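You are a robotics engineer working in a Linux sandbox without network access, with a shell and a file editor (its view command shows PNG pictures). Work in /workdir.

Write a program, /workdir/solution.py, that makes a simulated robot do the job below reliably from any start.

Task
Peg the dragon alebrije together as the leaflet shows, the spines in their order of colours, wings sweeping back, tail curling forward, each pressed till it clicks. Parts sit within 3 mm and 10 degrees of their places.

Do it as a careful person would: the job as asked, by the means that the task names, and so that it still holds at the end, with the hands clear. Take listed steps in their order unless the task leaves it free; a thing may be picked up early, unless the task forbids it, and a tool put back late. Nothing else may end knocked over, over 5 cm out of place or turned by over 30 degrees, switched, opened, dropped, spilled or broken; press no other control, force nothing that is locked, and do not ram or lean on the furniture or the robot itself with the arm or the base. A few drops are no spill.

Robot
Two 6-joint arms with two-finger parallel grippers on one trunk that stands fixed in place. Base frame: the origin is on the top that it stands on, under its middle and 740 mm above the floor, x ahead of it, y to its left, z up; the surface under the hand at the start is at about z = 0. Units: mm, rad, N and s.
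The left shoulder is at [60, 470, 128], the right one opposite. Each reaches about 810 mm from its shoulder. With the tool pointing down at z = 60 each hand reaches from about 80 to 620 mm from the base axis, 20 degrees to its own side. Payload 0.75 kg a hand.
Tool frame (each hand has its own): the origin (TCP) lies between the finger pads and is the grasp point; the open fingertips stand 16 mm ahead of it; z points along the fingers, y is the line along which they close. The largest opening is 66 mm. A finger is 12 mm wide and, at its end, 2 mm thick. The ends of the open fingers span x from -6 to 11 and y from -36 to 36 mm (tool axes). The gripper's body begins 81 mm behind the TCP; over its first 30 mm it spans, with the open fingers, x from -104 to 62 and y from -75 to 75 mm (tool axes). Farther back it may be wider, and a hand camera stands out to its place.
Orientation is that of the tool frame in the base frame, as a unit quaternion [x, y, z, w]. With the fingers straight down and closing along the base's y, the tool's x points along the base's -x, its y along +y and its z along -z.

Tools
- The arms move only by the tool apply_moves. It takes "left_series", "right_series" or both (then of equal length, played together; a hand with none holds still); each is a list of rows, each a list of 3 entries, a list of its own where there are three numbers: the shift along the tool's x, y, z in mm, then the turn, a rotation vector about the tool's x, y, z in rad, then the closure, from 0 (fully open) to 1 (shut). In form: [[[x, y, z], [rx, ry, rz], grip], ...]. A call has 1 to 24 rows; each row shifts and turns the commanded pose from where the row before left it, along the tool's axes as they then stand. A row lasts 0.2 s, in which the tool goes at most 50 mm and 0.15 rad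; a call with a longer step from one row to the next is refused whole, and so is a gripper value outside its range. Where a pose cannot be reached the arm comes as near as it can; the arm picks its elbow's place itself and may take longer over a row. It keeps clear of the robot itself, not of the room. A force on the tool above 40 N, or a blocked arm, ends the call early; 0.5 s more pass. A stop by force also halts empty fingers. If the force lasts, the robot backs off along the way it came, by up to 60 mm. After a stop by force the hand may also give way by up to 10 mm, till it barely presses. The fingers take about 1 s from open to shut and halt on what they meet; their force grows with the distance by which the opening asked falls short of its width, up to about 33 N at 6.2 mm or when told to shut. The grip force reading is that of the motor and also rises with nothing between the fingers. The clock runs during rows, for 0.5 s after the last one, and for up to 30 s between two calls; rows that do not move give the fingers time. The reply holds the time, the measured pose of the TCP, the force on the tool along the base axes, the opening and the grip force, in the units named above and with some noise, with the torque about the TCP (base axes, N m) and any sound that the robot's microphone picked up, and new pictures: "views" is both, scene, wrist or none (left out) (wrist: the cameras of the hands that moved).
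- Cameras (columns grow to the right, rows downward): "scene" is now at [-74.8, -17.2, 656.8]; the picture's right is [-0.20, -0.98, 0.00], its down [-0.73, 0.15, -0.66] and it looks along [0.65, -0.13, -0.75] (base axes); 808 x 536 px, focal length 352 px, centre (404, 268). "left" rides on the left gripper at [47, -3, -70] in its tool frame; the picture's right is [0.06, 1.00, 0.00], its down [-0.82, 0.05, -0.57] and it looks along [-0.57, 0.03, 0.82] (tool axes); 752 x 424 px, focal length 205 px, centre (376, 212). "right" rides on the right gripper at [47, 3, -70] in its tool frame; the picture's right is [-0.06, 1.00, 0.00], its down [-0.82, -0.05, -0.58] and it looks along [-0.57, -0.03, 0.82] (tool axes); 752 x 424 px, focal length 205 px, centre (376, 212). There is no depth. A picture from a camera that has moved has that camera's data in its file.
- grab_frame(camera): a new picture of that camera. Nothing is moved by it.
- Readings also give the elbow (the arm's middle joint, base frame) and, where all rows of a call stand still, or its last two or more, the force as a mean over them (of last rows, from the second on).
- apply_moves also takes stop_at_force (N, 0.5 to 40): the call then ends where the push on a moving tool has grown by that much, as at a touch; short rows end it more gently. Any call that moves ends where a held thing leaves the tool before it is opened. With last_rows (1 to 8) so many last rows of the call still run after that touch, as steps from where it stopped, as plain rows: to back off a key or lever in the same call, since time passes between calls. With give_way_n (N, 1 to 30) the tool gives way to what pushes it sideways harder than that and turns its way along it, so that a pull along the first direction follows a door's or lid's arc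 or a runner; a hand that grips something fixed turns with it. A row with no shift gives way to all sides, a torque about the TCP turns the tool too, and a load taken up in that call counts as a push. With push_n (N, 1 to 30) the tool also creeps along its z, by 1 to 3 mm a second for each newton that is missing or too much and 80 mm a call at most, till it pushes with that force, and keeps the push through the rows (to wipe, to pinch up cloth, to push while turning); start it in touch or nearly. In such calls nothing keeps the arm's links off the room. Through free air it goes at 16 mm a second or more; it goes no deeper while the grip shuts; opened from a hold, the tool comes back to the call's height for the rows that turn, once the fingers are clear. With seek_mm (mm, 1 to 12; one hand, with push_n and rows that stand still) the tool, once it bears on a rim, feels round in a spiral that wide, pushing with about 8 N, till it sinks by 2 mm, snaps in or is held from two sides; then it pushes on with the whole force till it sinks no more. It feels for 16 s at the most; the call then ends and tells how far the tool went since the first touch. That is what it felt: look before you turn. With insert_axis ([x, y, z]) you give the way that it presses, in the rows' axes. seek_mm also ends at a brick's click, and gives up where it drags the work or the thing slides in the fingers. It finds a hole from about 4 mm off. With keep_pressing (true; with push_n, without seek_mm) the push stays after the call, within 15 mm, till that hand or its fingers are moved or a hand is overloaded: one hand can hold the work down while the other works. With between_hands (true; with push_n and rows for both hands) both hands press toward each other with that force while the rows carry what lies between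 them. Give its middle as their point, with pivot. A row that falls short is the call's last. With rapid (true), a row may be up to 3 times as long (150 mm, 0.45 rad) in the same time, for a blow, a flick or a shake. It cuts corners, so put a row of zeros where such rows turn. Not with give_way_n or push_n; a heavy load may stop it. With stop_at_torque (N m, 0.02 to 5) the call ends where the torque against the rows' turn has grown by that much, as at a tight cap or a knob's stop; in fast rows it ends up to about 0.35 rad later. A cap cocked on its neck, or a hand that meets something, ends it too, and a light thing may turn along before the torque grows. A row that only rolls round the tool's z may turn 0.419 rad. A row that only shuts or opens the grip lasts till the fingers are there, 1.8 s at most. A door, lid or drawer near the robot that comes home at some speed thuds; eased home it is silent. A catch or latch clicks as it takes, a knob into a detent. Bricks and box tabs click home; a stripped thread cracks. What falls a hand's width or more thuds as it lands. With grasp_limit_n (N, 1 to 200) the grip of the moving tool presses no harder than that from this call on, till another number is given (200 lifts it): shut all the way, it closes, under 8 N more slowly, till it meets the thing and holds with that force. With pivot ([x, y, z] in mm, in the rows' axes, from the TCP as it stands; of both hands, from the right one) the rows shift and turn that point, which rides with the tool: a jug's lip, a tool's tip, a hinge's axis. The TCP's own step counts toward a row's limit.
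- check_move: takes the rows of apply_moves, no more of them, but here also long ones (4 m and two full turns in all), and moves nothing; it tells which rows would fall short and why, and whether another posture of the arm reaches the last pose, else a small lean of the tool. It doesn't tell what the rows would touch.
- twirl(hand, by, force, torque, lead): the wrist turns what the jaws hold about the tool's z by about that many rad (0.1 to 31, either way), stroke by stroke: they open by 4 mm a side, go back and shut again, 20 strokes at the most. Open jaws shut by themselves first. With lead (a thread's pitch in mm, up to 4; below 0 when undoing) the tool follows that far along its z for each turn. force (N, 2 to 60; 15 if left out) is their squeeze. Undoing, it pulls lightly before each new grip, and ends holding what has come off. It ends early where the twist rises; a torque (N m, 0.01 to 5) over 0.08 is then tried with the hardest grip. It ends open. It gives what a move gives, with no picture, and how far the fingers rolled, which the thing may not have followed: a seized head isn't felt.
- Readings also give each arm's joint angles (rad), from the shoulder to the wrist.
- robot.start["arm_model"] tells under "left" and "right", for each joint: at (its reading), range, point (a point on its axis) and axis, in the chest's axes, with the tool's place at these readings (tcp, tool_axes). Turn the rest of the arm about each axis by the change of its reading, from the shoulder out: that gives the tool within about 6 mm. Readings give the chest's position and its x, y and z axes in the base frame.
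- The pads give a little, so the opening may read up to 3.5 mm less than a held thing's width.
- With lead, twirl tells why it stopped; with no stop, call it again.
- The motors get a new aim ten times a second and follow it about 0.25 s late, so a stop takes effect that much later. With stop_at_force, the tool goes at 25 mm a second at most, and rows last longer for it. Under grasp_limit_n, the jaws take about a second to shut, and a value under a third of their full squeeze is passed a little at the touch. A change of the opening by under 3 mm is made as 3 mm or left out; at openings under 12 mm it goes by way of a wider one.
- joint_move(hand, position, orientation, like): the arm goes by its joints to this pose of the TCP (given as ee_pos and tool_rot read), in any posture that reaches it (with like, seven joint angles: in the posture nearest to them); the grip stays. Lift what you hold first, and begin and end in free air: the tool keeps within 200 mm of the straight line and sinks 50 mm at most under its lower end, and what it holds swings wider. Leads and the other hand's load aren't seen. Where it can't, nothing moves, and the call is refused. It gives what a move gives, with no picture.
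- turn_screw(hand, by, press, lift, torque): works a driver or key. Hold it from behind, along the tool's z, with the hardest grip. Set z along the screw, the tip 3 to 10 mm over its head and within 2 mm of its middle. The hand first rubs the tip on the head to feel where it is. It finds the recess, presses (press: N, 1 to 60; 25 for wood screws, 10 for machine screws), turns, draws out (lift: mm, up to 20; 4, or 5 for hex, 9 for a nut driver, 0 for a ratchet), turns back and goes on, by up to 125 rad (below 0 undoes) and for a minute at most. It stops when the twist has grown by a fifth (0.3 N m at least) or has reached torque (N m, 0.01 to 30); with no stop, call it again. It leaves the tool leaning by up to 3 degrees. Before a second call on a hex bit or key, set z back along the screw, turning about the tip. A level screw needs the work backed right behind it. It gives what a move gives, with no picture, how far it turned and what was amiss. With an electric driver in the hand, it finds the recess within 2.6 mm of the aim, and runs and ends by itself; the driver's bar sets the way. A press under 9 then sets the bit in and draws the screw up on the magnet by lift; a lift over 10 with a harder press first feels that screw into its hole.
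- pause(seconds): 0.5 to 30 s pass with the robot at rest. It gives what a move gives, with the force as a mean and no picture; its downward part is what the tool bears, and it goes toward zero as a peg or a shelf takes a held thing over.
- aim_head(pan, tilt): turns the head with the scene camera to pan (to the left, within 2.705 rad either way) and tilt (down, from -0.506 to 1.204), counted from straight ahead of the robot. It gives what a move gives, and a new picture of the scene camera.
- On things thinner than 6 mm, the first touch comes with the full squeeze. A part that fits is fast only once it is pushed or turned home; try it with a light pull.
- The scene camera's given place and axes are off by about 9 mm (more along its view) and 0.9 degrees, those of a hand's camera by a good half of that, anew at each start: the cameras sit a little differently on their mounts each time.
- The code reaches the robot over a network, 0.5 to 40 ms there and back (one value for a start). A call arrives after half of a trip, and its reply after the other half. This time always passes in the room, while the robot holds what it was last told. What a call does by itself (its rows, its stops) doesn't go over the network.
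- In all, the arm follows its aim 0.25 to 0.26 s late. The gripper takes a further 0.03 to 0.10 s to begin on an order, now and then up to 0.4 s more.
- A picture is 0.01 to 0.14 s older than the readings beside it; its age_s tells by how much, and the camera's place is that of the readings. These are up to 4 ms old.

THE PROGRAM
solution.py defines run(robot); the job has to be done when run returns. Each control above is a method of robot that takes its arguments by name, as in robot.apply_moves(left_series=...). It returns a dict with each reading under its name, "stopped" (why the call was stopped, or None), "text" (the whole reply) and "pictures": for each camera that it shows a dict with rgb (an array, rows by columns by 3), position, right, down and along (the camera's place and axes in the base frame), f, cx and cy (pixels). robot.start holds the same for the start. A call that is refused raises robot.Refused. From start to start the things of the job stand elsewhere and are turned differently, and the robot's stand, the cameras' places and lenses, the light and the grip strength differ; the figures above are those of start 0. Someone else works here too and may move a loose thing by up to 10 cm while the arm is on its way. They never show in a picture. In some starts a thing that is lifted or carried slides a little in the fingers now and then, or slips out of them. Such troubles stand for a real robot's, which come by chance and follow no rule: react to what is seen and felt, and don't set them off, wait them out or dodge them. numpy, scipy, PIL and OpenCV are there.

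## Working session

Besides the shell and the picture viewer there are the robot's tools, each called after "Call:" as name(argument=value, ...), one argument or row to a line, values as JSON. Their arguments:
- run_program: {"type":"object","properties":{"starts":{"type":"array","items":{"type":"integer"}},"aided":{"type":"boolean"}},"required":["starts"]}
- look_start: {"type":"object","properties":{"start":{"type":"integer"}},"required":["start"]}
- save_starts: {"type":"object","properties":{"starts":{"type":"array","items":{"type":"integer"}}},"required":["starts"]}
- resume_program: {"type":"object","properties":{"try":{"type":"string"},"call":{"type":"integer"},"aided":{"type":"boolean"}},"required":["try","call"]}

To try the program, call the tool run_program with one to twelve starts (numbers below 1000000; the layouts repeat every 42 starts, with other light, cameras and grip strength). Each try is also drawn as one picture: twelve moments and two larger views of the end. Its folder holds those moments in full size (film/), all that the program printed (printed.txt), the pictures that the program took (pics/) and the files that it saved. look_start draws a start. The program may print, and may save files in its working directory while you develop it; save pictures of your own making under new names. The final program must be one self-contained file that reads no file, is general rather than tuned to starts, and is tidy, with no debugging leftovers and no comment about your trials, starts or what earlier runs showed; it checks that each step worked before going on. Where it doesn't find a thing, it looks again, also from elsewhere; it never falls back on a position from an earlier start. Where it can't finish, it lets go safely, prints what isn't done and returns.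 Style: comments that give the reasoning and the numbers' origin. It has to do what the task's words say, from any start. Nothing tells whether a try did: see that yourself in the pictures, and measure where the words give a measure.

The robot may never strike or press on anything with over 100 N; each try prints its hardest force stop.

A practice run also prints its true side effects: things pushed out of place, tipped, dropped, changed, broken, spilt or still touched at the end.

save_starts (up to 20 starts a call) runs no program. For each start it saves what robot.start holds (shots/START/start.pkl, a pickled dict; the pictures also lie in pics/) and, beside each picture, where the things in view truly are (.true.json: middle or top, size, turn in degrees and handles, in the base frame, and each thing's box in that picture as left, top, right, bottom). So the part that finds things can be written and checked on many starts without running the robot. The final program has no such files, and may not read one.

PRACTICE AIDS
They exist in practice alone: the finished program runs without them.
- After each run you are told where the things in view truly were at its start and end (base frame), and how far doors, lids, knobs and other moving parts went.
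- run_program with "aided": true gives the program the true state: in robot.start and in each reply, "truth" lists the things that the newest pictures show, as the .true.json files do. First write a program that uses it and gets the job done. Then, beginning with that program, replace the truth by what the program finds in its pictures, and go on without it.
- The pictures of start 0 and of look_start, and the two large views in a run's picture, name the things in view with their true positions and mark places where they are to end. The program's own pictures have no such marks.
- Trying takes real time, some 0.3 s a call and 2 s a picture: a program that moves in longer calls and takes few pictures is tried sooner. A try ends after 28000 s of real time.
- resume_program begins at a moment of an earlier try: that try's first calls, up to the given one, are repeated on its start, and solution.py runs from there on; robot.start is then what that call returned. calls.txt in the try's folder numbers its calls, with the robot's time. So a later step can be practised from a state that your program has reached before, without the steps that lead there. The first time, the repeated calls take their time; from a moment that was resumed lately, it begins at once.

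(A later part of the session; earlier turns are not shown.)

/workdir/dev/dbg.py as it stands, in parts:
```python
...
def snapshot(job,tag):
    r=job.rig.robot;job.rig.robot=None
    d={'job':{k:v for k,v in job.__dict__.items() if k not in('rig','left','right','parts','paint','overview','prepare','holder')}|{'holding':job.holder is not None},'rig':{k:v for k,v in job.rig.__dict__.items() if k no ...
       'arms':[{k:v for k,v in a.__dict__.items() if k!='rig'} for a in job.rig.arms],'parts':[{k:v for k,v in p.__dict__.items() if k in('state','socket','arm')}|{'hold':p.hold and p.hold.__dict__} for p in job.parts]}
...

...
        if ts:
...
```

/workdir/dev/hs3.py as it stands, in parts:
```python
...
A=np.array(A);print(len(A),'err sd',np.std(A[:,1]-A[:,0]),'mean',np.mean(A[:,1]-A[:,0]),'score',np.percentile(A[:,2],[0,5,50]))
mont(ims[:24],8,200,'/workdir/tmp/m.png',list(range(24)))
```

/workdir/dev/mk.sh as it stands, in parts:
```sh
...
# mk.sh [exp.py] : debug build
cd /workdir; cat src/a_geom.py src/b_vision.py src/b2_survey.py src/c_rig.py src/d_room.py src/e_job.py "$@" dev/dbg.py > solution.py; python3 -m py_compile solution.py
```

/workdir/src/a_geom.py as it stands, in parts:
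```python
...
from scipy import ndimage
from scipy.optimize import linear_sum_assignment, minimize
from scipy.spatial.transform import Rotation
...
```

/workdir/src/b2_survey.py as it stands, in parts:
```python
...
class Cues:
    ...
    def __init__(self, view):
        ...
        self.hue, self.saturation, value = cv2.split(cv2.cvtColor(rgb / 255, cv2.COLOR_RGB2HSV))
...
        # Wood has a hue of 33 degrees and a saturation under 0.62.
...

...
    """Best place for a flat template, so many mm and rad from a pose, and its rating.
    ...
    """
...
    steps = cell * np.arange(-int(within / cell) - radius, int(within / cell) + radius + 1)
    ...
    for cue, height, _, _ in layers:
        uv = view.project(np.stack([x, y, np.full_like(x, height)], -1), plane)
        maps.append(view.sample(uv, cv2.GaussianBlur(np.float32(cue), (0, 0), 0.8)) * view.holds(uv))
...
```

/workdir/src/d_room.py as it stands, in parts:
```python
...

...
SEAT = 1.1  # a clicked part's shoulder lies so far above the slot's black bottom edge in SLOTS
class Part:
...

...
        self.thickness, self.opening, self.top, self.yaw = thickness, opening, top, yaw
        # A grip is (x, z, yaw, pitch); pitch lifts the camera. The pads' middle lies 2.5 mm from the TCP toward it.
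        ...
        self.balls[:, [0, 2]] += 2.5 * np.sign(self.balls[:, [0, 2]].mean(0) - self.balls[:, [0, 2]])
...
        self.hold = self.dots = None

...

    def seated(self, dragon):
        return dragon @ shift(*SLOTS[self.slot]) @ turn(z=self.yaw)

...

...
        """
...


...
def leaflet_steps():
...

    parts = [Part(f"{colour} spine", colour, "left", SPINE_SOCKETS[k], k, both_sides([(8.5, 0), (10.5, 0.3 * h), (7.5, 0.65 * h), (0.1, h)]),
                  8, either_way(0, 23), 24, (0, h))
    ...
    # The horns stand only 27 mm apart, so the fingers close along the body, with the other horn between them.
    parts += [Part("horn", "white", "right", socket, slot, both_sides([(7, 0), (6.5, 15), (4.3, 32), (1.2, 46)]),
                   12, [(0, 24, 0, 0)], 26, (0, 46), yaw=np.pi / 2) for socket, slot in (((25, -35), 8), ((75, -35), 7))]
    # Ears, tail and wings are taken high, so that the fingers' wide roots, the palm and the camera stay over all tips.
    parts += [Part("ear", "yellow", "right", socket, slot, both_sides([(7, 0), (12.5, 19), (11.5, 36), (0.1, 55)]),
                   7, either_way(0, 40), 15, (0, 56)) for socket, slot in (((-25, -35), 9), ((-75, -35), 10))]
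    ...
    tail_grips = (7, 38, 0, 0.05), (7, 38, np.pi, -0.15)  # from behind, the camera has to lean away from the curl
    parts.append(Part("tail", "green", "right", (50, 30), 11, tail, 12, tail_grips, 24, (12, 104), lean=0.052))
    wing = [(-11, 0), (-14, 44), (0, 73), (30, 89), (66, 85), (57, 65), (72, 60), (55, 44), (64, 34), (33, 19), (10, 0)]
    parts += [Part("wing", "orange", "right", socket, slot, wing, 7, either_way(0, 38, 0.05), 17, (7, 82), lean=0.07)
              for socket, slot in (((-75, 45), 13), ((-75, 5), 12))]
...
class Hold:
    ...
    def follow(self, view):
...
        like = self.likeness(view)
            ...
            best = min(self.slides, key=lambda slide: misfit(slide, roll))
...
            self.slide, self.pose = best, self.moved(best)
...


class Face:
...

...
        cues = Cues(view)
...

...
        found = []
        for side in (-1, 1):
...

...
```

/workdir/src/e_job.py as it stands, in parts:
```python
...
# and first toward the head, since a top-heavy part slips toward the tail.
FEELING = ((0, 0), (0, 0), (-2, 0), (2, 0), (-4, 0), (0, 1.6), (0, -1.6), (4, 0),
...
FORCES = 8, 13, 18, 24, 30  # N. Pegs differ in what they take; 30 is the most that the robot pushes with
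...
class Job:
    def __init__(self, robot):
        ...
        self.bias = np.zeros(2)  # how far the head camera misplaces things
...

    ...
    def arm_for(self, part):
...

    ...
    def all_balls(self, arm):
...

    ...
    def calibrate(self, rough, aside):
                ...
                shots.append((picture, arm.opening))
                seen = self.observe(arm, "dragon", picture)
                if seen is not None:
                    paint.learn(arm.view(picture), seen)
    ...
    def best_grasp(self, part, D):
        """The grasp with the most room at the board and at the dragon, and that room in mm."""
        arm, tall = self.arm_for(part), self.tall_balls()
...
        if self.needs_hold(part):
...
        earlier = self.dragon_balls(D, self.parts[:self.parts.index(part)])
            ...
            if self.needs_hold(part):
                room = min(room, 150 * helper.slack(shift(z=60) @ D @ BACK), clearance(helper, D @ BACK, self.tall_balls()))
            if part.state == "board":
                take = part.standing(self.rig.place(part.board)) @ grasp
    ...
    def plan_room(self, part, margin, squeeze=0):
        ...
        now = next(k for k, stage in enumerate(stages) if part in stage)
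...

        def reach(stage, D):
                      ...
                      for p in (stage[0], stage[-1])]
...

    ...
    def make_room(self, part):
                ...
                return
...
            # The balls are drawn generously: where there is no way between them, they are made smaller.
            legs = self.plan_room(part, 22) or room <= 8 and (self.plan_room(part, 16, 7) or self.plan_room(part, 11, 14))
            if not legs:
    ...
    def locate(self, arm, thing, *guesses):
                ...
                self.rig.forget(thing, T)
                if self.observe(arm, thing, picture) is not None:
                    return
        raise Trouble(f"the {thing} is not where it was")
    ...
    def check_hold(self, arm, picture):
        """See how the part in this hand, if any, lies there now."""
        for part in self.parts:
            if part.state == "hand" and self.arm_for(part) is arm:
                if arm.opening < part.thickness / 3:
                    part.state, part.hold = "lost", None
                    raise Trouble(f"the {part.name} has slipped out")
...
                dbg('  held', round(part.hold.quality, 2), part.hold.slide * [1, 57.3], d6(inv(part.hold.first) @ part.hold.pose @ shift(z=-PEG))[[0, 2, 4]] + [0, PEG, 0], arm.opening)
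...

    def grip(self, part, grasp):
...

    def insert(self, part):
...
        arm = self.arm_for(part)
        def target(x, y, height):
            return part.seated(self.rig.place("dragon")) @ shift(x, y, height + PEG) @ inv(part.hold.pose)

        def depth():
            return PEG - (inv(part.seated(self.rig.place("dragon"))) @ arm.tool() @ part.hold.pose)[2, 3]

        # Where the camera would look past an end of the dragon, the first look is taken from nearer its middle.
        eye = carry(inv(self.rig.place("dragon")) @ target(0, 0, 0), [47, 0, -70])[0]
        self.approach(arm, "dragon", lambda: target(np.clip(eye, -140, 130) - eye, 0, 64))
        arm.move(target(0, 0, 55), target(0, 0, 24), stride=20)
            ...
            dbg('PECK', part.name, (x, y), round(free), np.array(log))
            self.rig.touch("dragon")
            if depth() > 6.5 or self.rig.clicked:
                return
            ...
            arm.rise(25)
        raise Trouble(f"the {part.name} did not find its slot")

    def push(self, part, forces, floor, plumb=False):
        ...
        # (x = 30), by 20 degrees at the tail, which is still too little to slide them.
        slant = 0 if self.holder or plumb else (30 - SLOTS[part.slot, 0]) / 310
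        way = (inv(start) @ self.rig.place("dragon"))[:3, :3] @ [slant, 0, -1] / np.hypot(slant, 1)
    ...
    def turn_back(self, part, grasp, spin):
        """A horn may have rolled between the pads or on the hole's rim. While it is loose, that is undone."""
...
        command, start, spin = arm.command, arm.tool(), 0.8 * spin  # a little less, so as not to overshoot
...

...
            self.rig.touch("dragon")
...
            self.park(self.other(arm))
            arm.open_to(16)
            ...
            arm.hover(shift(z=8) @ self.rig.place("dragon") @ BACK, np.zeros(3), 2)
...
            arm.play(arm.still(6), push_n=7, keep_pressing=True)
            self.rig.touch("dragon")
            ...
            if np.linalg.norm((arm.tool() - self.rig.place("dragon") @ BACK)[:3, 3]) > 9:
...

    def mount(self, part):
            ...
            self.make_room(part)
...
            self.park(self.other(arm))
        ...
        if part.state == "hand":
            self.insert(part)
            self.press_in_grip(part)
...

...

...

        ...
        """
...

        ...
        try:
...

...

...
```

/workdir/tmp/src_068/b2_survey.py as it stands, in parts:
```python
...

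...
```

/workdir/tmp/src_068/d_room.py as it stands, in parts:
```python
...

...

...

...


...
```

```bash
cd /workdir && python3 - <<'E'
def edit(p,pairs):
    s=open(p).read()
    for a,b in pairs:
        assert s.count(a)==1,(p,s.count(a),a[:70])
        s=s.replace(a,b)
    open(p,'w').write(s)
edit('src/a_geom.py',[('import linear_sum_assignment','import linear_sum_assignment, minimize')])
edit('src/b2_survey.py',[
('def search(view, layers, around, within, swing):','def search(view, layers, around, within, swing, cell=4.0, plane=np.eye(4)):'),
('    cell, radius = 4.0, 66  # in mm, and in cells: the leaflet\'s template is the widest','    radius = int(max(np.linalg.norm(points, axis=1).max() for _, _, points, _ in layers) / cell) + 1'),
('np.full_like(x, height)], -1))','np.full_like(x, height)], -1), plane)'),
('        lit = ramp(value, 0.22, 0.32)  # the arms are darker than that','        self.lit = lit = ramp(value, 0.22, 0.32)  # the arms are darker than that'),
])
edit('src/d_room.py',[
('def __init__(self, name, board, socket, slot, outline, thickness, grips, opening, top, lean=0.0, yaw=0.0):\n        self.name, self.board, self.socket, self.slot = name, board, socket, slot\n',
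 'def __init__(self, name, colour, hand, socket, slot, outline, thickness, grips, opening, top, lean=0.0, yaw=0.0):\n        self.name, self.colour, self.hand, self.socket, self.slot = name, colour, hand, socket, slot\n        self.board = hand + " board"\n'),
('Part(f"{colour} spine", "left board",','Part(f"{colour} spine", colour, "left",'),
('Part("horn", "right board",','Part("horn", "white", "right",'),
('Part("ear", "right board",','Part("ear", "yellow", "right",'),
('Part("tail", "right board",','Part("tail", "green", "right",'),
('Part("wing", "right board",','Part("wing", "orange", "right",'),
('''        self.state = "board"  # then "hand", "slot" and, after the click, "home"\n''','''        self.state = "board"  # then "hand", "slot" and, after the click, "home"; after a slip, "lost" or "by its peg"\n'''),
('''    def seated(self, dragon):
        return dragon @ shift(*SLOTS[self.slot]) @ turn(z=self.yaw)
''','''    def seated(self, dragon):
        return dragon @ shift(*SLOTS[self.slot]) @ turn(z=self.yaw)

    def by_peg(self, side):
        """A grasp from one face on the peg's narrow sides, the part pointing toward the camera.

        The fingertips stay 2 mm short of the other face, on which the part may be lying.
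        """
        return frame([[0, side, 0], [0, 0, side], [1, 0, 0]], (0, 0, -8)) @ shift(-2.5, 0, self.thickness / 2 - 19)
'''),
('''        """Update the pose from a new picture, unless that shows something else."""''','''        """Update the pose from a new picture, if that is plain enough. Returns whether the part is recognised at all."""'''),
('''        self.quality = np.corrcoef(seen(best, roll).ravel(), self.reference.ravel())[0, 1]  # dbg(
        if np.corrcoef(seen(best, roll).ravel(), self.reference.ravel())[0, 1] > 0.6:
            self.slide, self.pose = best, self.moved(best)
''','''        alike = np.corrcoef(seen(best, roll).ravel(), self.reference.ravel())[0, 1]
        self.quality = alike  # dbg(
        if alike > 0.6:
            self.slide, self.pose = best, self.moved(best)
        return alike > 0.45  # a change of light or background alone leaves 0.5 or more


class Face:
    """A picture in which a part shows its face: lying on the table, or held up by the other hand."""

    def __init__(self, view, part, known):
        cues = Cues(view)
        own = cues.paper if part.colour == "white" else cues.paint * ramp(cues.hue_off(HUES[part.colour]), 18, 10)
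        own = cv2.morphologyEx(np.float32(own), cv2.MORPH_CLOSE, np.ones((3, 3)))  # over the small dots
        self.view, self.part, self.map = view, part, np.maximum(own, np.float32(0.3 * (1 - cues.lit)))  # fingers hide it
        ahead = carry(inv(view.pose), known[:, :3])[:, 2]
        for (u, v), radius in zip(view.project(known[ahead > 30, :3]), view.f * (known[:, 3] / ahead)[ahead > 30]):
            cv2.circle(self.map, (int(u), int(v)), int(radius), 0, -1)  # the known things bear the same colours
        self.map = cv2.GaussianBlur(self.map, (0, 0), 1)
        self.rim = part.rim[::15]
        along = np.roll(self.rim, -1, 0) - np.roll(self.rim, 1, 0)
        self.outward = np.cross(along, [0, 1, 0]) / np.linalg.norm(along, axis=1, keepdims=True)

    def find(self, plane, within):
        """Rating and rough pose of the part, either face up, in a plane and so many mm from its origin."""
        found = []
        for side in (-1, 1):
            lying = turn(x=side * np.pi / 2) @ shift(*-self.rim.mean(0))
            layers = [(self.map, 0, carry(lying, np.concatenate([self.rim + d * self.outward for d in offsets]))[:, :2], weight)
                      for offsets, weight in (((-2, -5), 1), ((3, 7), -1))]
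            rating, T = search(self.view, layers, np.eye(4), within, np.pi, np.clip(within / 50, 1.5, 4), plane)
            found.append((rating, plane @ T @ lying))
        return max(found, key=lambda pair: pair[0])

    def rating(self, T):
        """How much more of the colour lies just inside the outline than just outside it."""
        eye = carry(inv(T), self.view.pose[:3, 3])
        # Where the narrow side shows, the outline is that of the far face.
        near = np.sign(eye[1]) * np.tanh(-np.sum(self.outward * (eye - self.rim), axis=1) / 5)
        edge = self.rim + np.outer(near, [0, self.part.thickness / 2, 0])
        uv = self.view.project(edge[:, None] + np.array([-3, -1, 1, 3])[:, None] * self.outward[:, None], T)
        return np.mean(self.view.sample(uv, self.map) @ [0.5, 0.5, -0.5, -0.5] * self.view.holds(uv).all(1))


def fit_faces(faces, plane, within, heights):
    """Pose of a part that lies at one of some heights over a plane, from the last picture and then from all."""
    def rating(T):
        return np.mean([face.rating(T) for face in faces])

    T = max((faces[-1].find(plane @ shift(z=height), within)[1] for height in heights), key=rating)
    spread = np.array([4, 4, 4, 0.1, 0.1, 0.1])
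    best = minimize(lambda v: 0.005 * v @ v - rating(T @ from6(v * spread)), np.zeros(6), method="Nelder-Mead",
                    options={"initial_simplex": np.r_[np.zeros((1, 6)), np.eye(6)], "xatol": 0.02})
    T = T @ from6(best.x * spread)
    dbg('  faces', [round(float(face.rating(T)), 2) for face in faces], best.x * spread)
    if rating(T) < 0.25:
        raise Trouble(f"the {faces[0].part.name} is not made out")
    return T
'''),
])
s=open('src/e_job.py').read()
a=s.index('    def put_back(self, part):');b=s.index('    def hold_down(self, wanted):')
s=s[:a]+s[b:]
open('src/e_job.py','w').write(s)
edit('src/e_job.py',[
('''FEELING = ((0, 0), (0, 0), (-2, 0), (2, 0), (-4, 0), (0, 1.6), (0, -1.6), (4, 0), (-6, 0), (-8, 0), (-10, 0),
           (2, 1.6), (-2, -1.6), (2, -1.6), (-2, 1.6), (6, 0), (-12, 0), (8, 0))''','''FEELING = ((0, 0), (0, 0), (-2, 0), (2, 0), (-4, 0), (0, 1.6), (0, -1.6), (4, 0),
           (2, 1.6), (-2, -1.6), (2, -1.6), (-2, 1.6), (-6, 0), (6, 0))'''),
('''            if abs(x) > 6 and not part.lean:  # the small parts slip less, and they stand close together
                continue
''',''),
('self.holding = False  # whether the left hand holds the rump down','self.holder = None  # the arm that holds the rump down'),
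('return self.left if part.board == "left board" else self.right','return getattr(self, part.hand)'),
('''        arm, tall = self.arm_for(part), self.tall_balls()
        if self.needs_hold(part):
            tall = np.r_[tall, arm_balls(self.left, D @ BACK)]''','''        arm, tall = self.arm_for(part), self.tall_balls()
        helper = self.other(arm)
        if self.needs_hold(part):
            tall = np.r_[tall, arm_balls(helper, D @ BACK)]'''),
('150 * self.left.slack(shift(z=60) @ D @ BACK), clearance(self.left, D @ BACK, self.tall_balls()))\n            if part.hold is None:','150 * helper.slack(shift(z=60) @ D @ BACK), clearance(helper, D @ BACK, self.tall_balls()))\n            if part.state == "board":'),
('''        stages = [stage for stage in stages[now:] if stage]
''','''        stages = [[p for p in stages[now] if p.hand == part.hand]] + [stage for stage in stages[now + 1:] if stage]
'''),
('''            return np.min(slacks + [self.left.slack(D @ shift(z=60) @ BACK)] * self.needs_hold(stage[0]), axis=0)''','''            helper = self.other(self.arm_for(stage[0]))
            return np.min(slacks + [helper.slack(D @ shift(z=60) @ BACK)] * self.needs_hold(stage[0]), axis=0)'''),
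('''            self.hold_down(False)
            # The balls''','''            self.hold_down(None)
            # The balls'''),
('''            self.hold_down(False)
            self.park(self.other(arm))
            self.grip(''','''            self.hold_down(None)
            self.park(self.other(arm))
            self.grip('''),
('''                part.hold.follow(arm.own_view(picture))
                dbg('  held',''','''                recognised = part.hold.follow(arm.own_view(picture))
                dbg('  held','''),
('''+ [0, PEG, 0], arm.opening)
''','''+ [0, PEG, 0], arm.opening)
                if not recognised:
                    raise Trouble(f"the {part.name} has shifted in the fingers")
'''),
('''    def insert(self, part, thing, seat):
        """Set the peg half way into its hole, feeling round where it meets the rim. seat(T) is the part's place in the thing."""''','''    def insert(self, part):
        """Set the peg half way into its slot, feeling round where it meets the rim."""'''),
('return seat(self.rig.place(thing)) @ shift(x, y','return part.seated(self.rig.place("dragon")) @ shift(x, y'),
('inv(seat(self.rig.place(thing)))','inv(part.seated(self.rig.place("dragon")))'),
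('carry(inv(self.rig.place(thing)) @ target(0, 0, 0)','carry(inv(self.rig.place("dragon")) @ target(0, 0, 0)'),
('self.approach(arm, thing, lambda: target(np.clip','self.approach(arm, "dragon", lambda: target(np.clip'),
('''            self.observe(arm, thing, picture)
            arm.hover(target(x, y, 4)''','''            self.observe(arm, "dragon", picture)
            arm.hover(target(x, y, 4)'''),
('''            self.rig.touch(thing)
            if depth()''','''            self.rig.touch("dragon")
            if depth()'''),
('did not find its hole in the {thing}")','did not find its slot")'),
('slant = 0 if self.holding or plumb','slant = 0 if self.holder or plumb'),
('''        arm, around = self.arm_for(part), np.r_[self.tall_balls(), arm_balls(self.left, self.left.tool())]''','''        arm, around = self.arm_for(part), np.r_[self.tall_balls(), arm_balls(self.holder, self.holder.tool())]'''),
('''    def hold_down(self, wanted):
        """Begin or end pressing the rump onto the table with the left fingertips."""
        arm = self.left
        if wanted and not self.holding:
            self.park(self.right)''','''    def hold_down(self, arm):
        """Let this arm's fingertips press the rump onto the table; with None, neither."""
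        if self.holder not in (None, arm):
            holder, self.holder = self.holder, None
            self.rig.touch("dragon")
            holder.jump(holder.command)
            holder.rise(60)
        if arm is not self.holder:
            self.park(self.other(arm))'''),
('            self.holding = True\n','            self.holder = arm\n'),
('''                raise Trouble("the left hand has missed the rump")
        elif self.holding and not wanted:
            self.holding = False
            self.rig.touch("dragon")
            arm.jump(arm.command)
            arm.rise(60)
''','''                raise Trouble(f"the {arm.name} hand has missed the rump")
'''),
('''        self.hold_down(self.needs_hold(part))
        if not self.holding:''','''        self.hold_down(self.other(arm) if self.needs_hold(part) else None)
        if not self.holder:'''),
('self.insert(part, "dragon", part.seated)','self.insert(part)'),
('''    def get_clear(self):
        self.hold_down(False)''','''    # ----- a part that has slipped -----

    def meet(self, first, options):
        """Bring one hand to where the other can come to it, both leaning as little as may be.

        Each option is a pose of the second hand in the first one's tool frame. Returns the one chosen.
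        """
        second = self.other(first)
        self.park(second)
        turns = np.array([turn(z=yaw) @ turn(y=lean) @ DOWN @ turn(z=roll) for yaw, roll in lattice(*[np.arange(0, 6.2, 0.26)] * 2)
                          for lean in (0.5, 0.8, 1.1)])
        poses = np.concatenate([shift(x, y, 290) @ turns for x, y in lattice((200, 260, 320), (-60, 0, 60))])
        balls, best = self.all_balls(None), (0, None, None)
        for option in options:
            pairs = (first, poses), (second, poses @ option), (second, poses @ option @ shift(z=-100))
            merit = np.min([np.minimum(arm.slack(T), 0.3) * (1 - T[:, 2, 2]) for arm, T in pairs], axis=0)
            # Each wrist stays on its own side.
            merit *= np.all([arm.side * (T[:, 1, 3] - arm.hand * T[:, 1, 2]) > 90 for arm, T in pairs], axis=0)
            free = (k for k in np.argsort(-merit)[:300] if all(clearance(arm, T[k], balls) > 40 for arm, T in pairs))
            k = next(free, None)
            if k is not None and merit[k] > best[0]:
                best = merit[k], poses[k], option
        if best[1] is None:
            raise Trouble("the hands have no room to meet")
        dbg('meet', first.name, round(best[0], 2), best[1][:3, 3], best[1][:3, 2], (best[1] @ best[2])[:3, 2])
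        self.travel(first, best[1])
        return best[2]

    def seize(self, arm, target, width, deeper=0):
        """Go ahead along the fingers to a pose and shut them on something that wide. Returns how far off they are."""
        start = arm.command
        try:
            arm.move(target @ shift(z=-12), stride=15)
            arm.hover(target, np.zeros(3), 1.2)
            arm.jump(arm.command @ shift(z=deeper))
            arm.open_to(0)
            dbg('seized', arm.name, arm.opening, arm.force, d6(inv(target) @ arm.tool()))
            if abs(arm.opening - width + 1) > 3:
                raise Trouble(f"the {arm.name} fingers have missed")
        except Trouble:
            arm.open_to(36)
            arm.play(arm.rows([start], 15))
            raise
        return from6(to6(inv(target) @ arm.tool()) * [1, 0, 1, 0, 1, 0])

    def take_peg(self, arm, part, T, faces):
        """Shut the fingers on the peg of a part that shows its face at about T."""
        grasp = part.by_peg(-np.sign(T[2, 1]))
        arm.open_to(26)
        picture = self.travel(arm, T @ grasp @ shift(15, 0, -75), look=True)
        faces = faces + [Face(arm.view(picture), part, self.known_balls(part))]
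        T = fit_faces(faces, T @ shift(*part.rim.mean(0)) @ turn(x=-grasp[1, 2] * -np.pi / 2), 30, (-6, 0, 6))
        dbg('  peg', truth_off(part, T))
        grasp = part.by_peg(-np.sign(T[2, 1]))
        arm.move(T @ grasp @ shift(z=-45))
        part.peg = inv(grasp @ self.seize(arm, T @ grasp, PEG_WIDTH, 4))
        part.state, part.hand, part.hold = "by its peg", arm.name, None

    def hand_over(self, part):
        """Pass a part that is held by its peg to the other hand, which takes it as from the board."""
        giver, taker = self.arm_for(part), self.other(self.arm_for(part))
        if giver.opening < PEG_WIDTH / 3:
            part.state = "lost"
            raise Trouble(f"the {part.name} has slipped out")
        part.hand = taker.name
        try:
            grasp = self.best_grasp(part, self.rig.place("dragon"))[1]
        finally:
            part.hand = giver.name
        grasp = shift(z=max(32 - grasp[2, 3], 0)) @ grasp  # the fingertips of the two hands stay 15 mm apart
        self.meet(giver, [part.peg @ grasp])
        taker.open_to(36)
        target = giver.tool() @ part.peg @ grasp
        self.travel(taker, target @ shift(z=-part.top[1] - 10))
        self.seize(taker, target, part.thickness)
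        off = to6(inv(giver.tool() @ part.peg @ grasp) @ taker.tool()) * [1, 0, 1, 0, 1, 0]
        giver.open_to(30)
        part.state, part.hand = "hand", taker.name
        part.hold = Hold(part, inv(grasp @ from6(off)), taker.own_view(taker.look()))
        giver.move(giver.tool() @ shift(z=-80), stride=15)
        picture = taker.look()
        part.hold = Hold(part, part.hold.pose, taker.own_view(picture))
        part.dots = part.hold.dots
        dbg('  handed', truth_off(part, taker.tool() @ part.hold.pose))
        self.park(giver)

    def examine(self, part):
        """The other hand looks at a held part's face. One that has slipped far is taken by its peg."""
        arm, helper = self.arm_for(part), self.other(self.arm_for(part))
        # Planes through the pads, facing either way; the camera looks from 220 mm, on the side of the other wrist.
        planes = [shift(z=35) @ frame([[0, side, 0], [0, 0, side], [1, 0, 0]]) for side in (-1, 1)]
        eye = self.meet(arm, [plane @ shift(z=135) @ DOWN for plane in planes])
        picture = self.travel(helper, arm.tool() @ eye, look=True)
        face = Face(helper.view(picture), part, self.known_balls(part))
        pose = inv(arm.tool()) @ fit_faces([face], arm.tool() @ eye @ DOWN @ shift(z=-135), 70, (0,))
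        dbg('  examined', truth_off(part, arm.tool() @ pose), d6(inv(part.hold.pose) @ pose))
        slip = to6(inv(part.hold.pose) @ pose) * [1, 0, 1, 0, 1, 0]
        if np.linalg.norm(slip * [1, 0, 1, 0, 60, 0]) < 4:  # no more than the error between the two hands
            slip[:] = 0
        new = part.hold.pose @ from6(slip)
        if carry(new, [0, 0, -PEG])[2] < part.top[1] + 14 and new[2, 2] < -np.cos(0.3):
            part.hold = Hold(part, new, arm.own_view(arm.look()))
            return
        self.meet(arm, [pose @ part.by_peg(np.sign(pose[:3, 1] @ eye[:3, 2]))])
        self.take_peg(helper, part, arm.tool() @ pose, [])
        arm.open_to(36)
        arm.move(arm.tool() @ shift(z=-100), stride=15)

    def known_balls(self, part):
        """What is in the pictures and is not this part."""
        return np.concatenate([self.tall_balls(), self.dragon_balls(self.rig.place("dragon"))] + [
            placed(p.standing(self.rig.place(p.board)), p.balls + [0, 0, 0, 5]) for p in self.parts if p.state == "board" and p is not part])

    def fetch(self, part):
        """Look for a fallen part, with the head and then from above its board and the dragon, and take it by its peg."""
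        arm, known = self.arm_for(part), self.known_balls(part)
        for thing in (None, part.board, "dragon"):
            T = self.rig.place(thing or "dragon")
            view = arm.view(self.look_at(arm, T[:3, 3], self.across(arm, T), 0, 340)) if thing else self.overview
            rating, T = Face(view, part, known).find(shift(300, 0, 6), 560)
            dbg('fallen', thing, round(rating, 2), truth_off(part, T))
            if rating > 0.3:
                break
        else:
            return
        middle = carry(T, part.rim.mean(0))
        eye = min(self.rig.arms, key=lambda arm: np.linalg.norm(arm.shoulder - middle))
        self.park(self.other(eye))
        yaw = np.arctan2(*(middle - eye.shoulder)[1::-1])
        faces = [Face(eye.view(self.look_at(eye, middle, yaw + turned, -0.1, 180)), part, known) for turned in (0.9, -0.9)]
        T = fit_faces(faces, shift(*middle[:2]), 50, range(4, 25, 5))
        dbg('  lies', truth_off(part, T))
        grasp = T @ part.by_peg(-np.sign(T[2, 1]))
        room = {a: min(room_at(a, grasp @ shift(z=z), known) for z in (0, -75)) for a in self.rig.arms}
        taker = self.other(arm) if room[self.other(arm)] > 15 else max(room, key=room.get)
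        if room[taker] < -5:
            raise Trouble(f"the {part.name} lies where no hand can take it")
        self.park(self.other(taker))
        self.take_peg(taker, part, T, faces if taker is eye else [])
        taker.rise(120)

    def regain(self, part):
        """After a trouble, see what has become of the part, and get it into a proper grip again."""
        if part.state == "hand" and self.arm_for(part).opening < part.thickness / 3:
            part.state, part.hold = "lost", None
        if part.state == "hand":
            self.examine(part)
        elif part.state != "by its peg":
            self.fetch(part)
        if part.state == "by its peg":
            self.hand_over(part)
        if part.state == "lost":
            raise Trouble(f"the {part.name} is not to be seen")

    # ----- the whole -----

    def get_clear(self):
        self.hold_down(None)'''),
('''                if attempt:
                    self.recover()
                if attempt == 3 and part.state == "hand":  # a fresh grip shows anew how the part lies
                    self.put_back(part)
                if part.state not in ("home", "lost"):
                    self.mount(part)''','''                if attempt:
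                    self.recover()
                    if part.state == "home":
                        return
                    self.regain(part)
                self.mount(part)'''),
('''        for part in self.parts:
            if part.state == "hand":
                self.put_back(part)
''','''        """Lay a part that is still held on the freest spot of the table."""
        self.get_clear()
        for part in self.parts:
            if part.state in ("hand", "by its peg"):
                arm = self.arm_for(part)
                balls = self.all_balls(arm)
                spot = max((shift(x, arm.side * y, 130) @ DOWN for x, y in lattice(range(200, 501, 30), range(100, 471, 30))),
                           key=lambda T: room_at(arm, shift(z=-100) @ T, balls))
                self.travel(arm, spot)
                try:
                    arm.move(shift(z=-108) @ spot, stride=8, stop_at_force=6)
                except Trouble:  # it has touched down
                    pass
                arm.open_to(40)
                part.state, part.hold = "lost", None
                arm.rise(120)
'''),
('''        other = self.other(arm)
        return np.r_[self.tall_balls(), self.dragon_balls(self.rig.place("dragon")), self.board_balls("left board"),
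                     self.board_balls("right board"), arm_balls(other, other.tool())]''','''        """All that is in an arm's way; with None, all but the arms."""
        return np.concatenate([self.tall_balls(), self.dragon_balls(self.rig.place("dragon"))]
                              + [self.board_balls(board) for board in ("left board", "right board")]
                              + [arm_balls(other, other.tool()) for other in self.rig.arms if arm not in (None, other)])'''),
])
edit('src/d_room.py',[('PEG = 14.0  # length of every peg','PEG, PEG_WIDTH = 14.0, 8.0  # of every peg, to a millimetre or two')])
open('dev/dbg.py','a').write('''
def truth_off(part,T):
    """error of the estimated box centre in the part's axes (est - true), and tilts"""
    r=np.r_[part.rim,[[0,0,-PEG]]];c=carry(T,(r.min(0)+r.max(0))/2)
    for d in _LOG[::-1][:8]:
        ts=[t for t in d.get('truth') or [] if part.name in t['name'] and 'board' not in t['name'] and np.linalg.norm(t['centre']-c)<60]
        if ts:
            t=min(ts,key=lambda t:np.linalg.norm(t['centre']-c))
            return f"c{c.round()} off{((c-t['centre'])@T[:3,:3]).round(1)} tilt {np.degrees(np.arccos(T[2,2])):.0f}/{t['tilt']} yaw {np.degrees(yaw_of(T)):.0f}/{t['yaw']}"
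    return f'c{c.round()} no truth'
''')
E
grep -n "SEAT\|self.holding\|put_back" src/*.py | cut -c1-140
cat > dev/r7.py <<'E'
def run(robot):
    # resume in the middle of a part: the snapshot at the part's start, and the log's state at this call
    import glob,re
    for f in sorted(glob.glob('/workdir/runs/*/log.pkl'),key=lambda f:f.split('/')[-2][:3] not in RUNS):
        if f.split('/')[-2][:3] not in RUNS: print('no match');return
        L=[d for d in _pk.load(open(f,'rb')) if 'left_ee_pos' in d]
        m=[d for d in L if abs(d['time']-robot.start['time'])<1.0 and all(np.abs(np.subtract(d[h+'_ee_pos'],robot.start[h+'_ee_pos'])).max()<3 for h in('left','right'))]
        if m: break
    folder=f.split('/')[-2];d=m[0]
    n=max(k for k in(int(g.split('_')[-1][:-4]) for g in glob.glob(f'/workdir/runs/{folder}/snap_*.pkl')) if k<=d['n'])
    job=restore(robot,folder+'/',n);_ST['n']=d['n']
    if n!=d['n']:
        job.rig.state=d['state']
        for a in job.rig.arms: a.command=[e for e in L if e['n']>d['n']][0]['cmd0'][a.name]
    for a in job.rig.arms: a.take(robot.start)
    part=[p for p in job.parts if p.state!='home'][0]
    experiment(job,part,L,d)
    job.let_go();job.get_clear()
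    print(folder,d['n'],part.name,part.state,part.hand)
E
cat > dev/x1.py <<'E'
RUNS=('067','069','070')
def experiment(job,part,L,d):
    arm=job.arm_for(part);arm.grip=1.0
    e=[e for e in L if e['n']<d['n'] and e['pictures']][-1];p=e['pictures'][arm.name]
    g=min(part.grasps,key=lambda g:abs(wrap(yaw_of(part.standing(job.rig.place(part.board))@g)-yaw_of(arm.tool()))))
    part.state='hand';part.hold=Hold(part,inv(g),arm.own_view({**p,'rgb':cv2.imdecode(p['rgb'],1)}))
    job.persist(part)
E
sed -i 's/    job.paint=Paint();job.paint.__dict__.update(_pk.load(open(f.{folder}\/paint.pkl.,.rb.)));_ST\[.n.\]=n/    job.holder=job.__dict__.get("holder") or (job.left if job.__dict__.get("holding") else None)\n&/' dev/dbg.py
python3 - <<'E'
p='/workdir/dev/dbg.py';s=open(p).read()
s=s.replace("""if k not in('rig','left','right','parts','paint','overview','prepare')}""","""if k not in('rig','left','right','parts','paint','overview','prepare','holder')}|{'holding':job.holder is not None}""")
open(p,'w').write(s)
E
bash dev/mk.sh dev/r7.py dev/x1.py; grep -n holder dev/dbg.py | cut -c1-120
```

```text
src/d_room.py:6:SEAT = 1.1  # a clicked part's shoulder lies so far above the slot's black bottom edge in SLOTS
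28:    d={'job':{k:v for k,v in job.__dict__.items() if k not in('rig','left','right','parts','paint','overview','prepar
41:    job.holder=job.__dict__.get("holder") or (job.left if job.__dict__.get("holding") else None)
```

```bash
cd /workdir && python3 - <<'E'
def edit(p,pairs):
    s=open(p).read()
    for a,b in pairs:
        assert s.count(a)==1,(p,s.count(a),a[:70])
        s=s.replace(a,b)
    open(p,'w').write(s)
edit('src/d_room.py',[("SEAT = 1.1  # a clicked part's shoulder lies so far above the slot's black bottom edge in SLOTS\n","")])
edit('src/e_job.py',[('turn(x=-grasp[1, 2] * -np.pi / 2)','turn(x=np.pi / 2)'),
("""        dbg('  examined',""","""        if pose[:3, 1] @ part.hold.pose[:3, 1] < 0:  # a symmetric part looks alike from both sides
            pose = pose @ turn(z=np.pi)
        dbg('  examined',""")])
E
cd dev; cat > f1.py <<'E'
from core import *
import core
def dbg(*a): print(*a)
core.dbg=dbg
L=load('067_start1042');P=pics(L)
part=leaflet_steps()[-1];d=P[118][0]
D=on_table(*d['state'][30:33]);parts=leaflet_steps()[:-1]
known=np.concatenate([placed(D,DRAGON)]+[placed(p.seated(D),p.balls) for p in parts])
ims=[];F=[]
for i in(118,117,120):
    v=vw(P[i]);t=time.time();f=Face(v,part,known);r,T=f.find(shift(300,0,6),560);F.append(f)
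    print(i,round(r,2),carry(T,[29,0,39]).round(),round(time.time()-t,1))
    ims.append(cv2.cvtColor((f.map*255).astype(np.uint8),cv2.COLOR_GRAY2BGR)[:424,:752])
t=time.time();T=fit_faces([F[2],F[1]],shift(393,-179),50,range(4,25,5));print(carry(T,[29,0,39]).round(1),np.degrees(np.arccos(T[2,2])),np.degrees(yaw_of(T)),time.time()-t)
c=Canvas(F[1].view,4)
for y in(-3.5,3.5): c.poly(part.rim[::10]+[0,y,0],T,(255,0,0))
ims.append(cv2.resize(c.crop(360,0,650,164),(752,424)))
mont(ims,2,640,'/workdir/tmp/m.png',[118,117,120,0])
E
python3 f1.py
```

```text
118 0.4 [ 409. -204.    6.] 0.5
117 0.57 [ 389. -188.    6.] 0.5
120 0.51 [ 393. -188.    6.] 0.5
  faces [0.35, 0.52] [-1.11 -1.08  0.65 -0.04  0.03 -0.11]
[ 386.3 -187.    16.6] 92.35379634649163 -133.2135571224082 2.190601110458374
```

View /workdir/tmp/m.png

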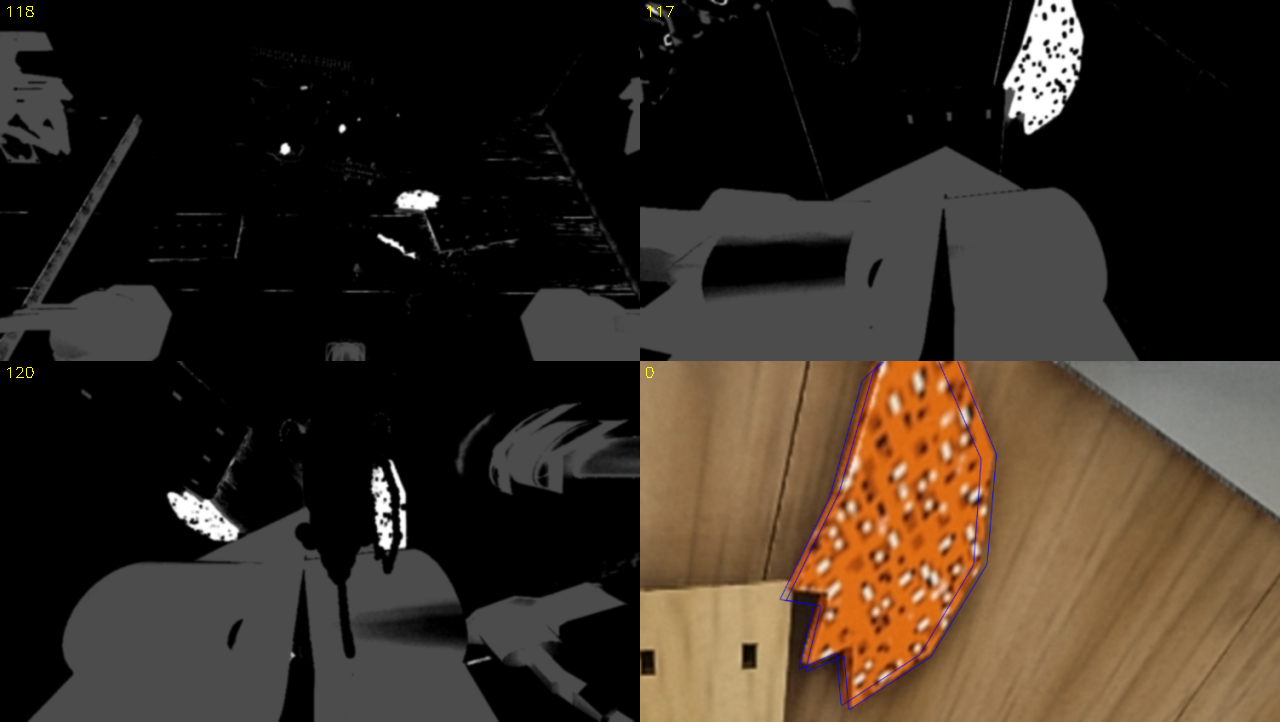

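```bash
cd /workdir && python3 - <<'E'
p='src/e_job.py';s=open(p).read()
a=s.index('    def known_balls(self, part):');b=s.index('    def fetch(self, part):')
s=s[:a]+'''    def known_balls(self, part):
        """The painted things other than this part. A part's balls line its rim, so they are repeated further in."""
        D = self.rig.place("dragon")
        rims = [placed(p.seated(D) if p.state == "home" else p.standing(self.rig.place(p.board)), p.balls + [0, 0, 0, 6])
                for p in self.parts if p is not part]
        return np.concatenate([self.tall_balls(), placed(D, DRAGON)] + [
            rim + share * (rim.mean(0) - rim) for rim in rims for share in (0, 0.4, 0.8)])

'''+s[b:]
open(p,'w').write(s)
E
bash dev/mk.sh dev/r7.py dev/x1.py
```

```text
(no output)
```

Call:
resume_program(
  try="069_start1048",
  call=567,
  aided=true,
)

```text
start 1048: the program ran to its end; ended at 866 s after 18 calls; force stops 0; side effects: none; picture: runs/071_start1048/film.png
truly, at the start (base frame, mm): dragon body middle [232.0, 41.0, 62.0], turned 147.0 degrees; red spine middle [263.0, 423.0, 28.0], turned -100.0 degrees; orange spine middle [199.0, 408.0, 31.0], turned -100.0 degrees; yellow spine middle [246.0, 324.0, 34.0], turned -100.0 degrees; green spine middle [182.0, 310.0, 35.0], turned -100.0 degrees; blue spine middle [208.0, 458.0, 34.0], turned -100.0 degrees; purple spine middle [254.0, 373.0, 31.0], turned -100.0 degrees; pink spine middle [191.0, 359.0, 28.0], turned -100.0 degrees; white horn middle [177.0, -262.0, 34.0], turned -126.0 degrees; yellow ear middle [235.0, -180.0, 39.0], turned -126.0 degrees; orange wing middle [249.0, -230.0, 56.0], turned -126.0 degrees; white horn middle [148.0, -302.0, 34.0],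 turned -126.0 degrees; yellow ear middle [206.0, -221.0, 39.0], turned -126.0 degrees; orange wing middle [281.0, -253.0, 56.0], turned -126.0 degrees; green tail middle [205.0, -334.0, 63.0], turned -126.0 degrees; spine drying board middle [225.0, 379.0, 9.0], turned -100.0 degrees
truly, at the end (base frame, mm): dragon body middle [239.0, -15.0, 62.0], turned 158.0 degrees; red spine middle [274.0, -29.0, 96.0], turned 158.0 degrees; orange spine middle [251.0, -20.0, 101.0], turned 158.0 degrees; yellow spine middle [229.0, -10.0, 104.0], turned 157.0 degrees; green spine middle [206.0, -1.0, 105.0], turned 158.0 degrees; blue spine middle [183.0, 8.0, 103.0], turned 158.0 degrees; purple spine middle [160.0, 17.0, 99.0], turned 158.0 degrees; pink spine middle [138.0, 26.0, 94.0], turned 158.0 degrees; white horn middle [347.0, -73.0, 137.0], turned 160.0 degrees; yellow ear middle [311.0, -65.0, 145.0], turned 158.0 degrees; orange wing middle [283.0, 88.0, 4.0], turned -154.0 degrees; white horn middle [357.0, -48.0, 137.0], turned 160.0 degrees; yellow ear middle [326.0, -28.0, 145.0], turned 158.0 degrees; orange wing middle [213.0, -36.0, 125.0], turned 158.0 degrees; green tail middle [96.0, 43.0, 124.0], turned 159.0 degrees; spine drying board middle [242.0, 378.0, 9.0], turned -100.0 degrees
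067_start1048 567 wing home right
```

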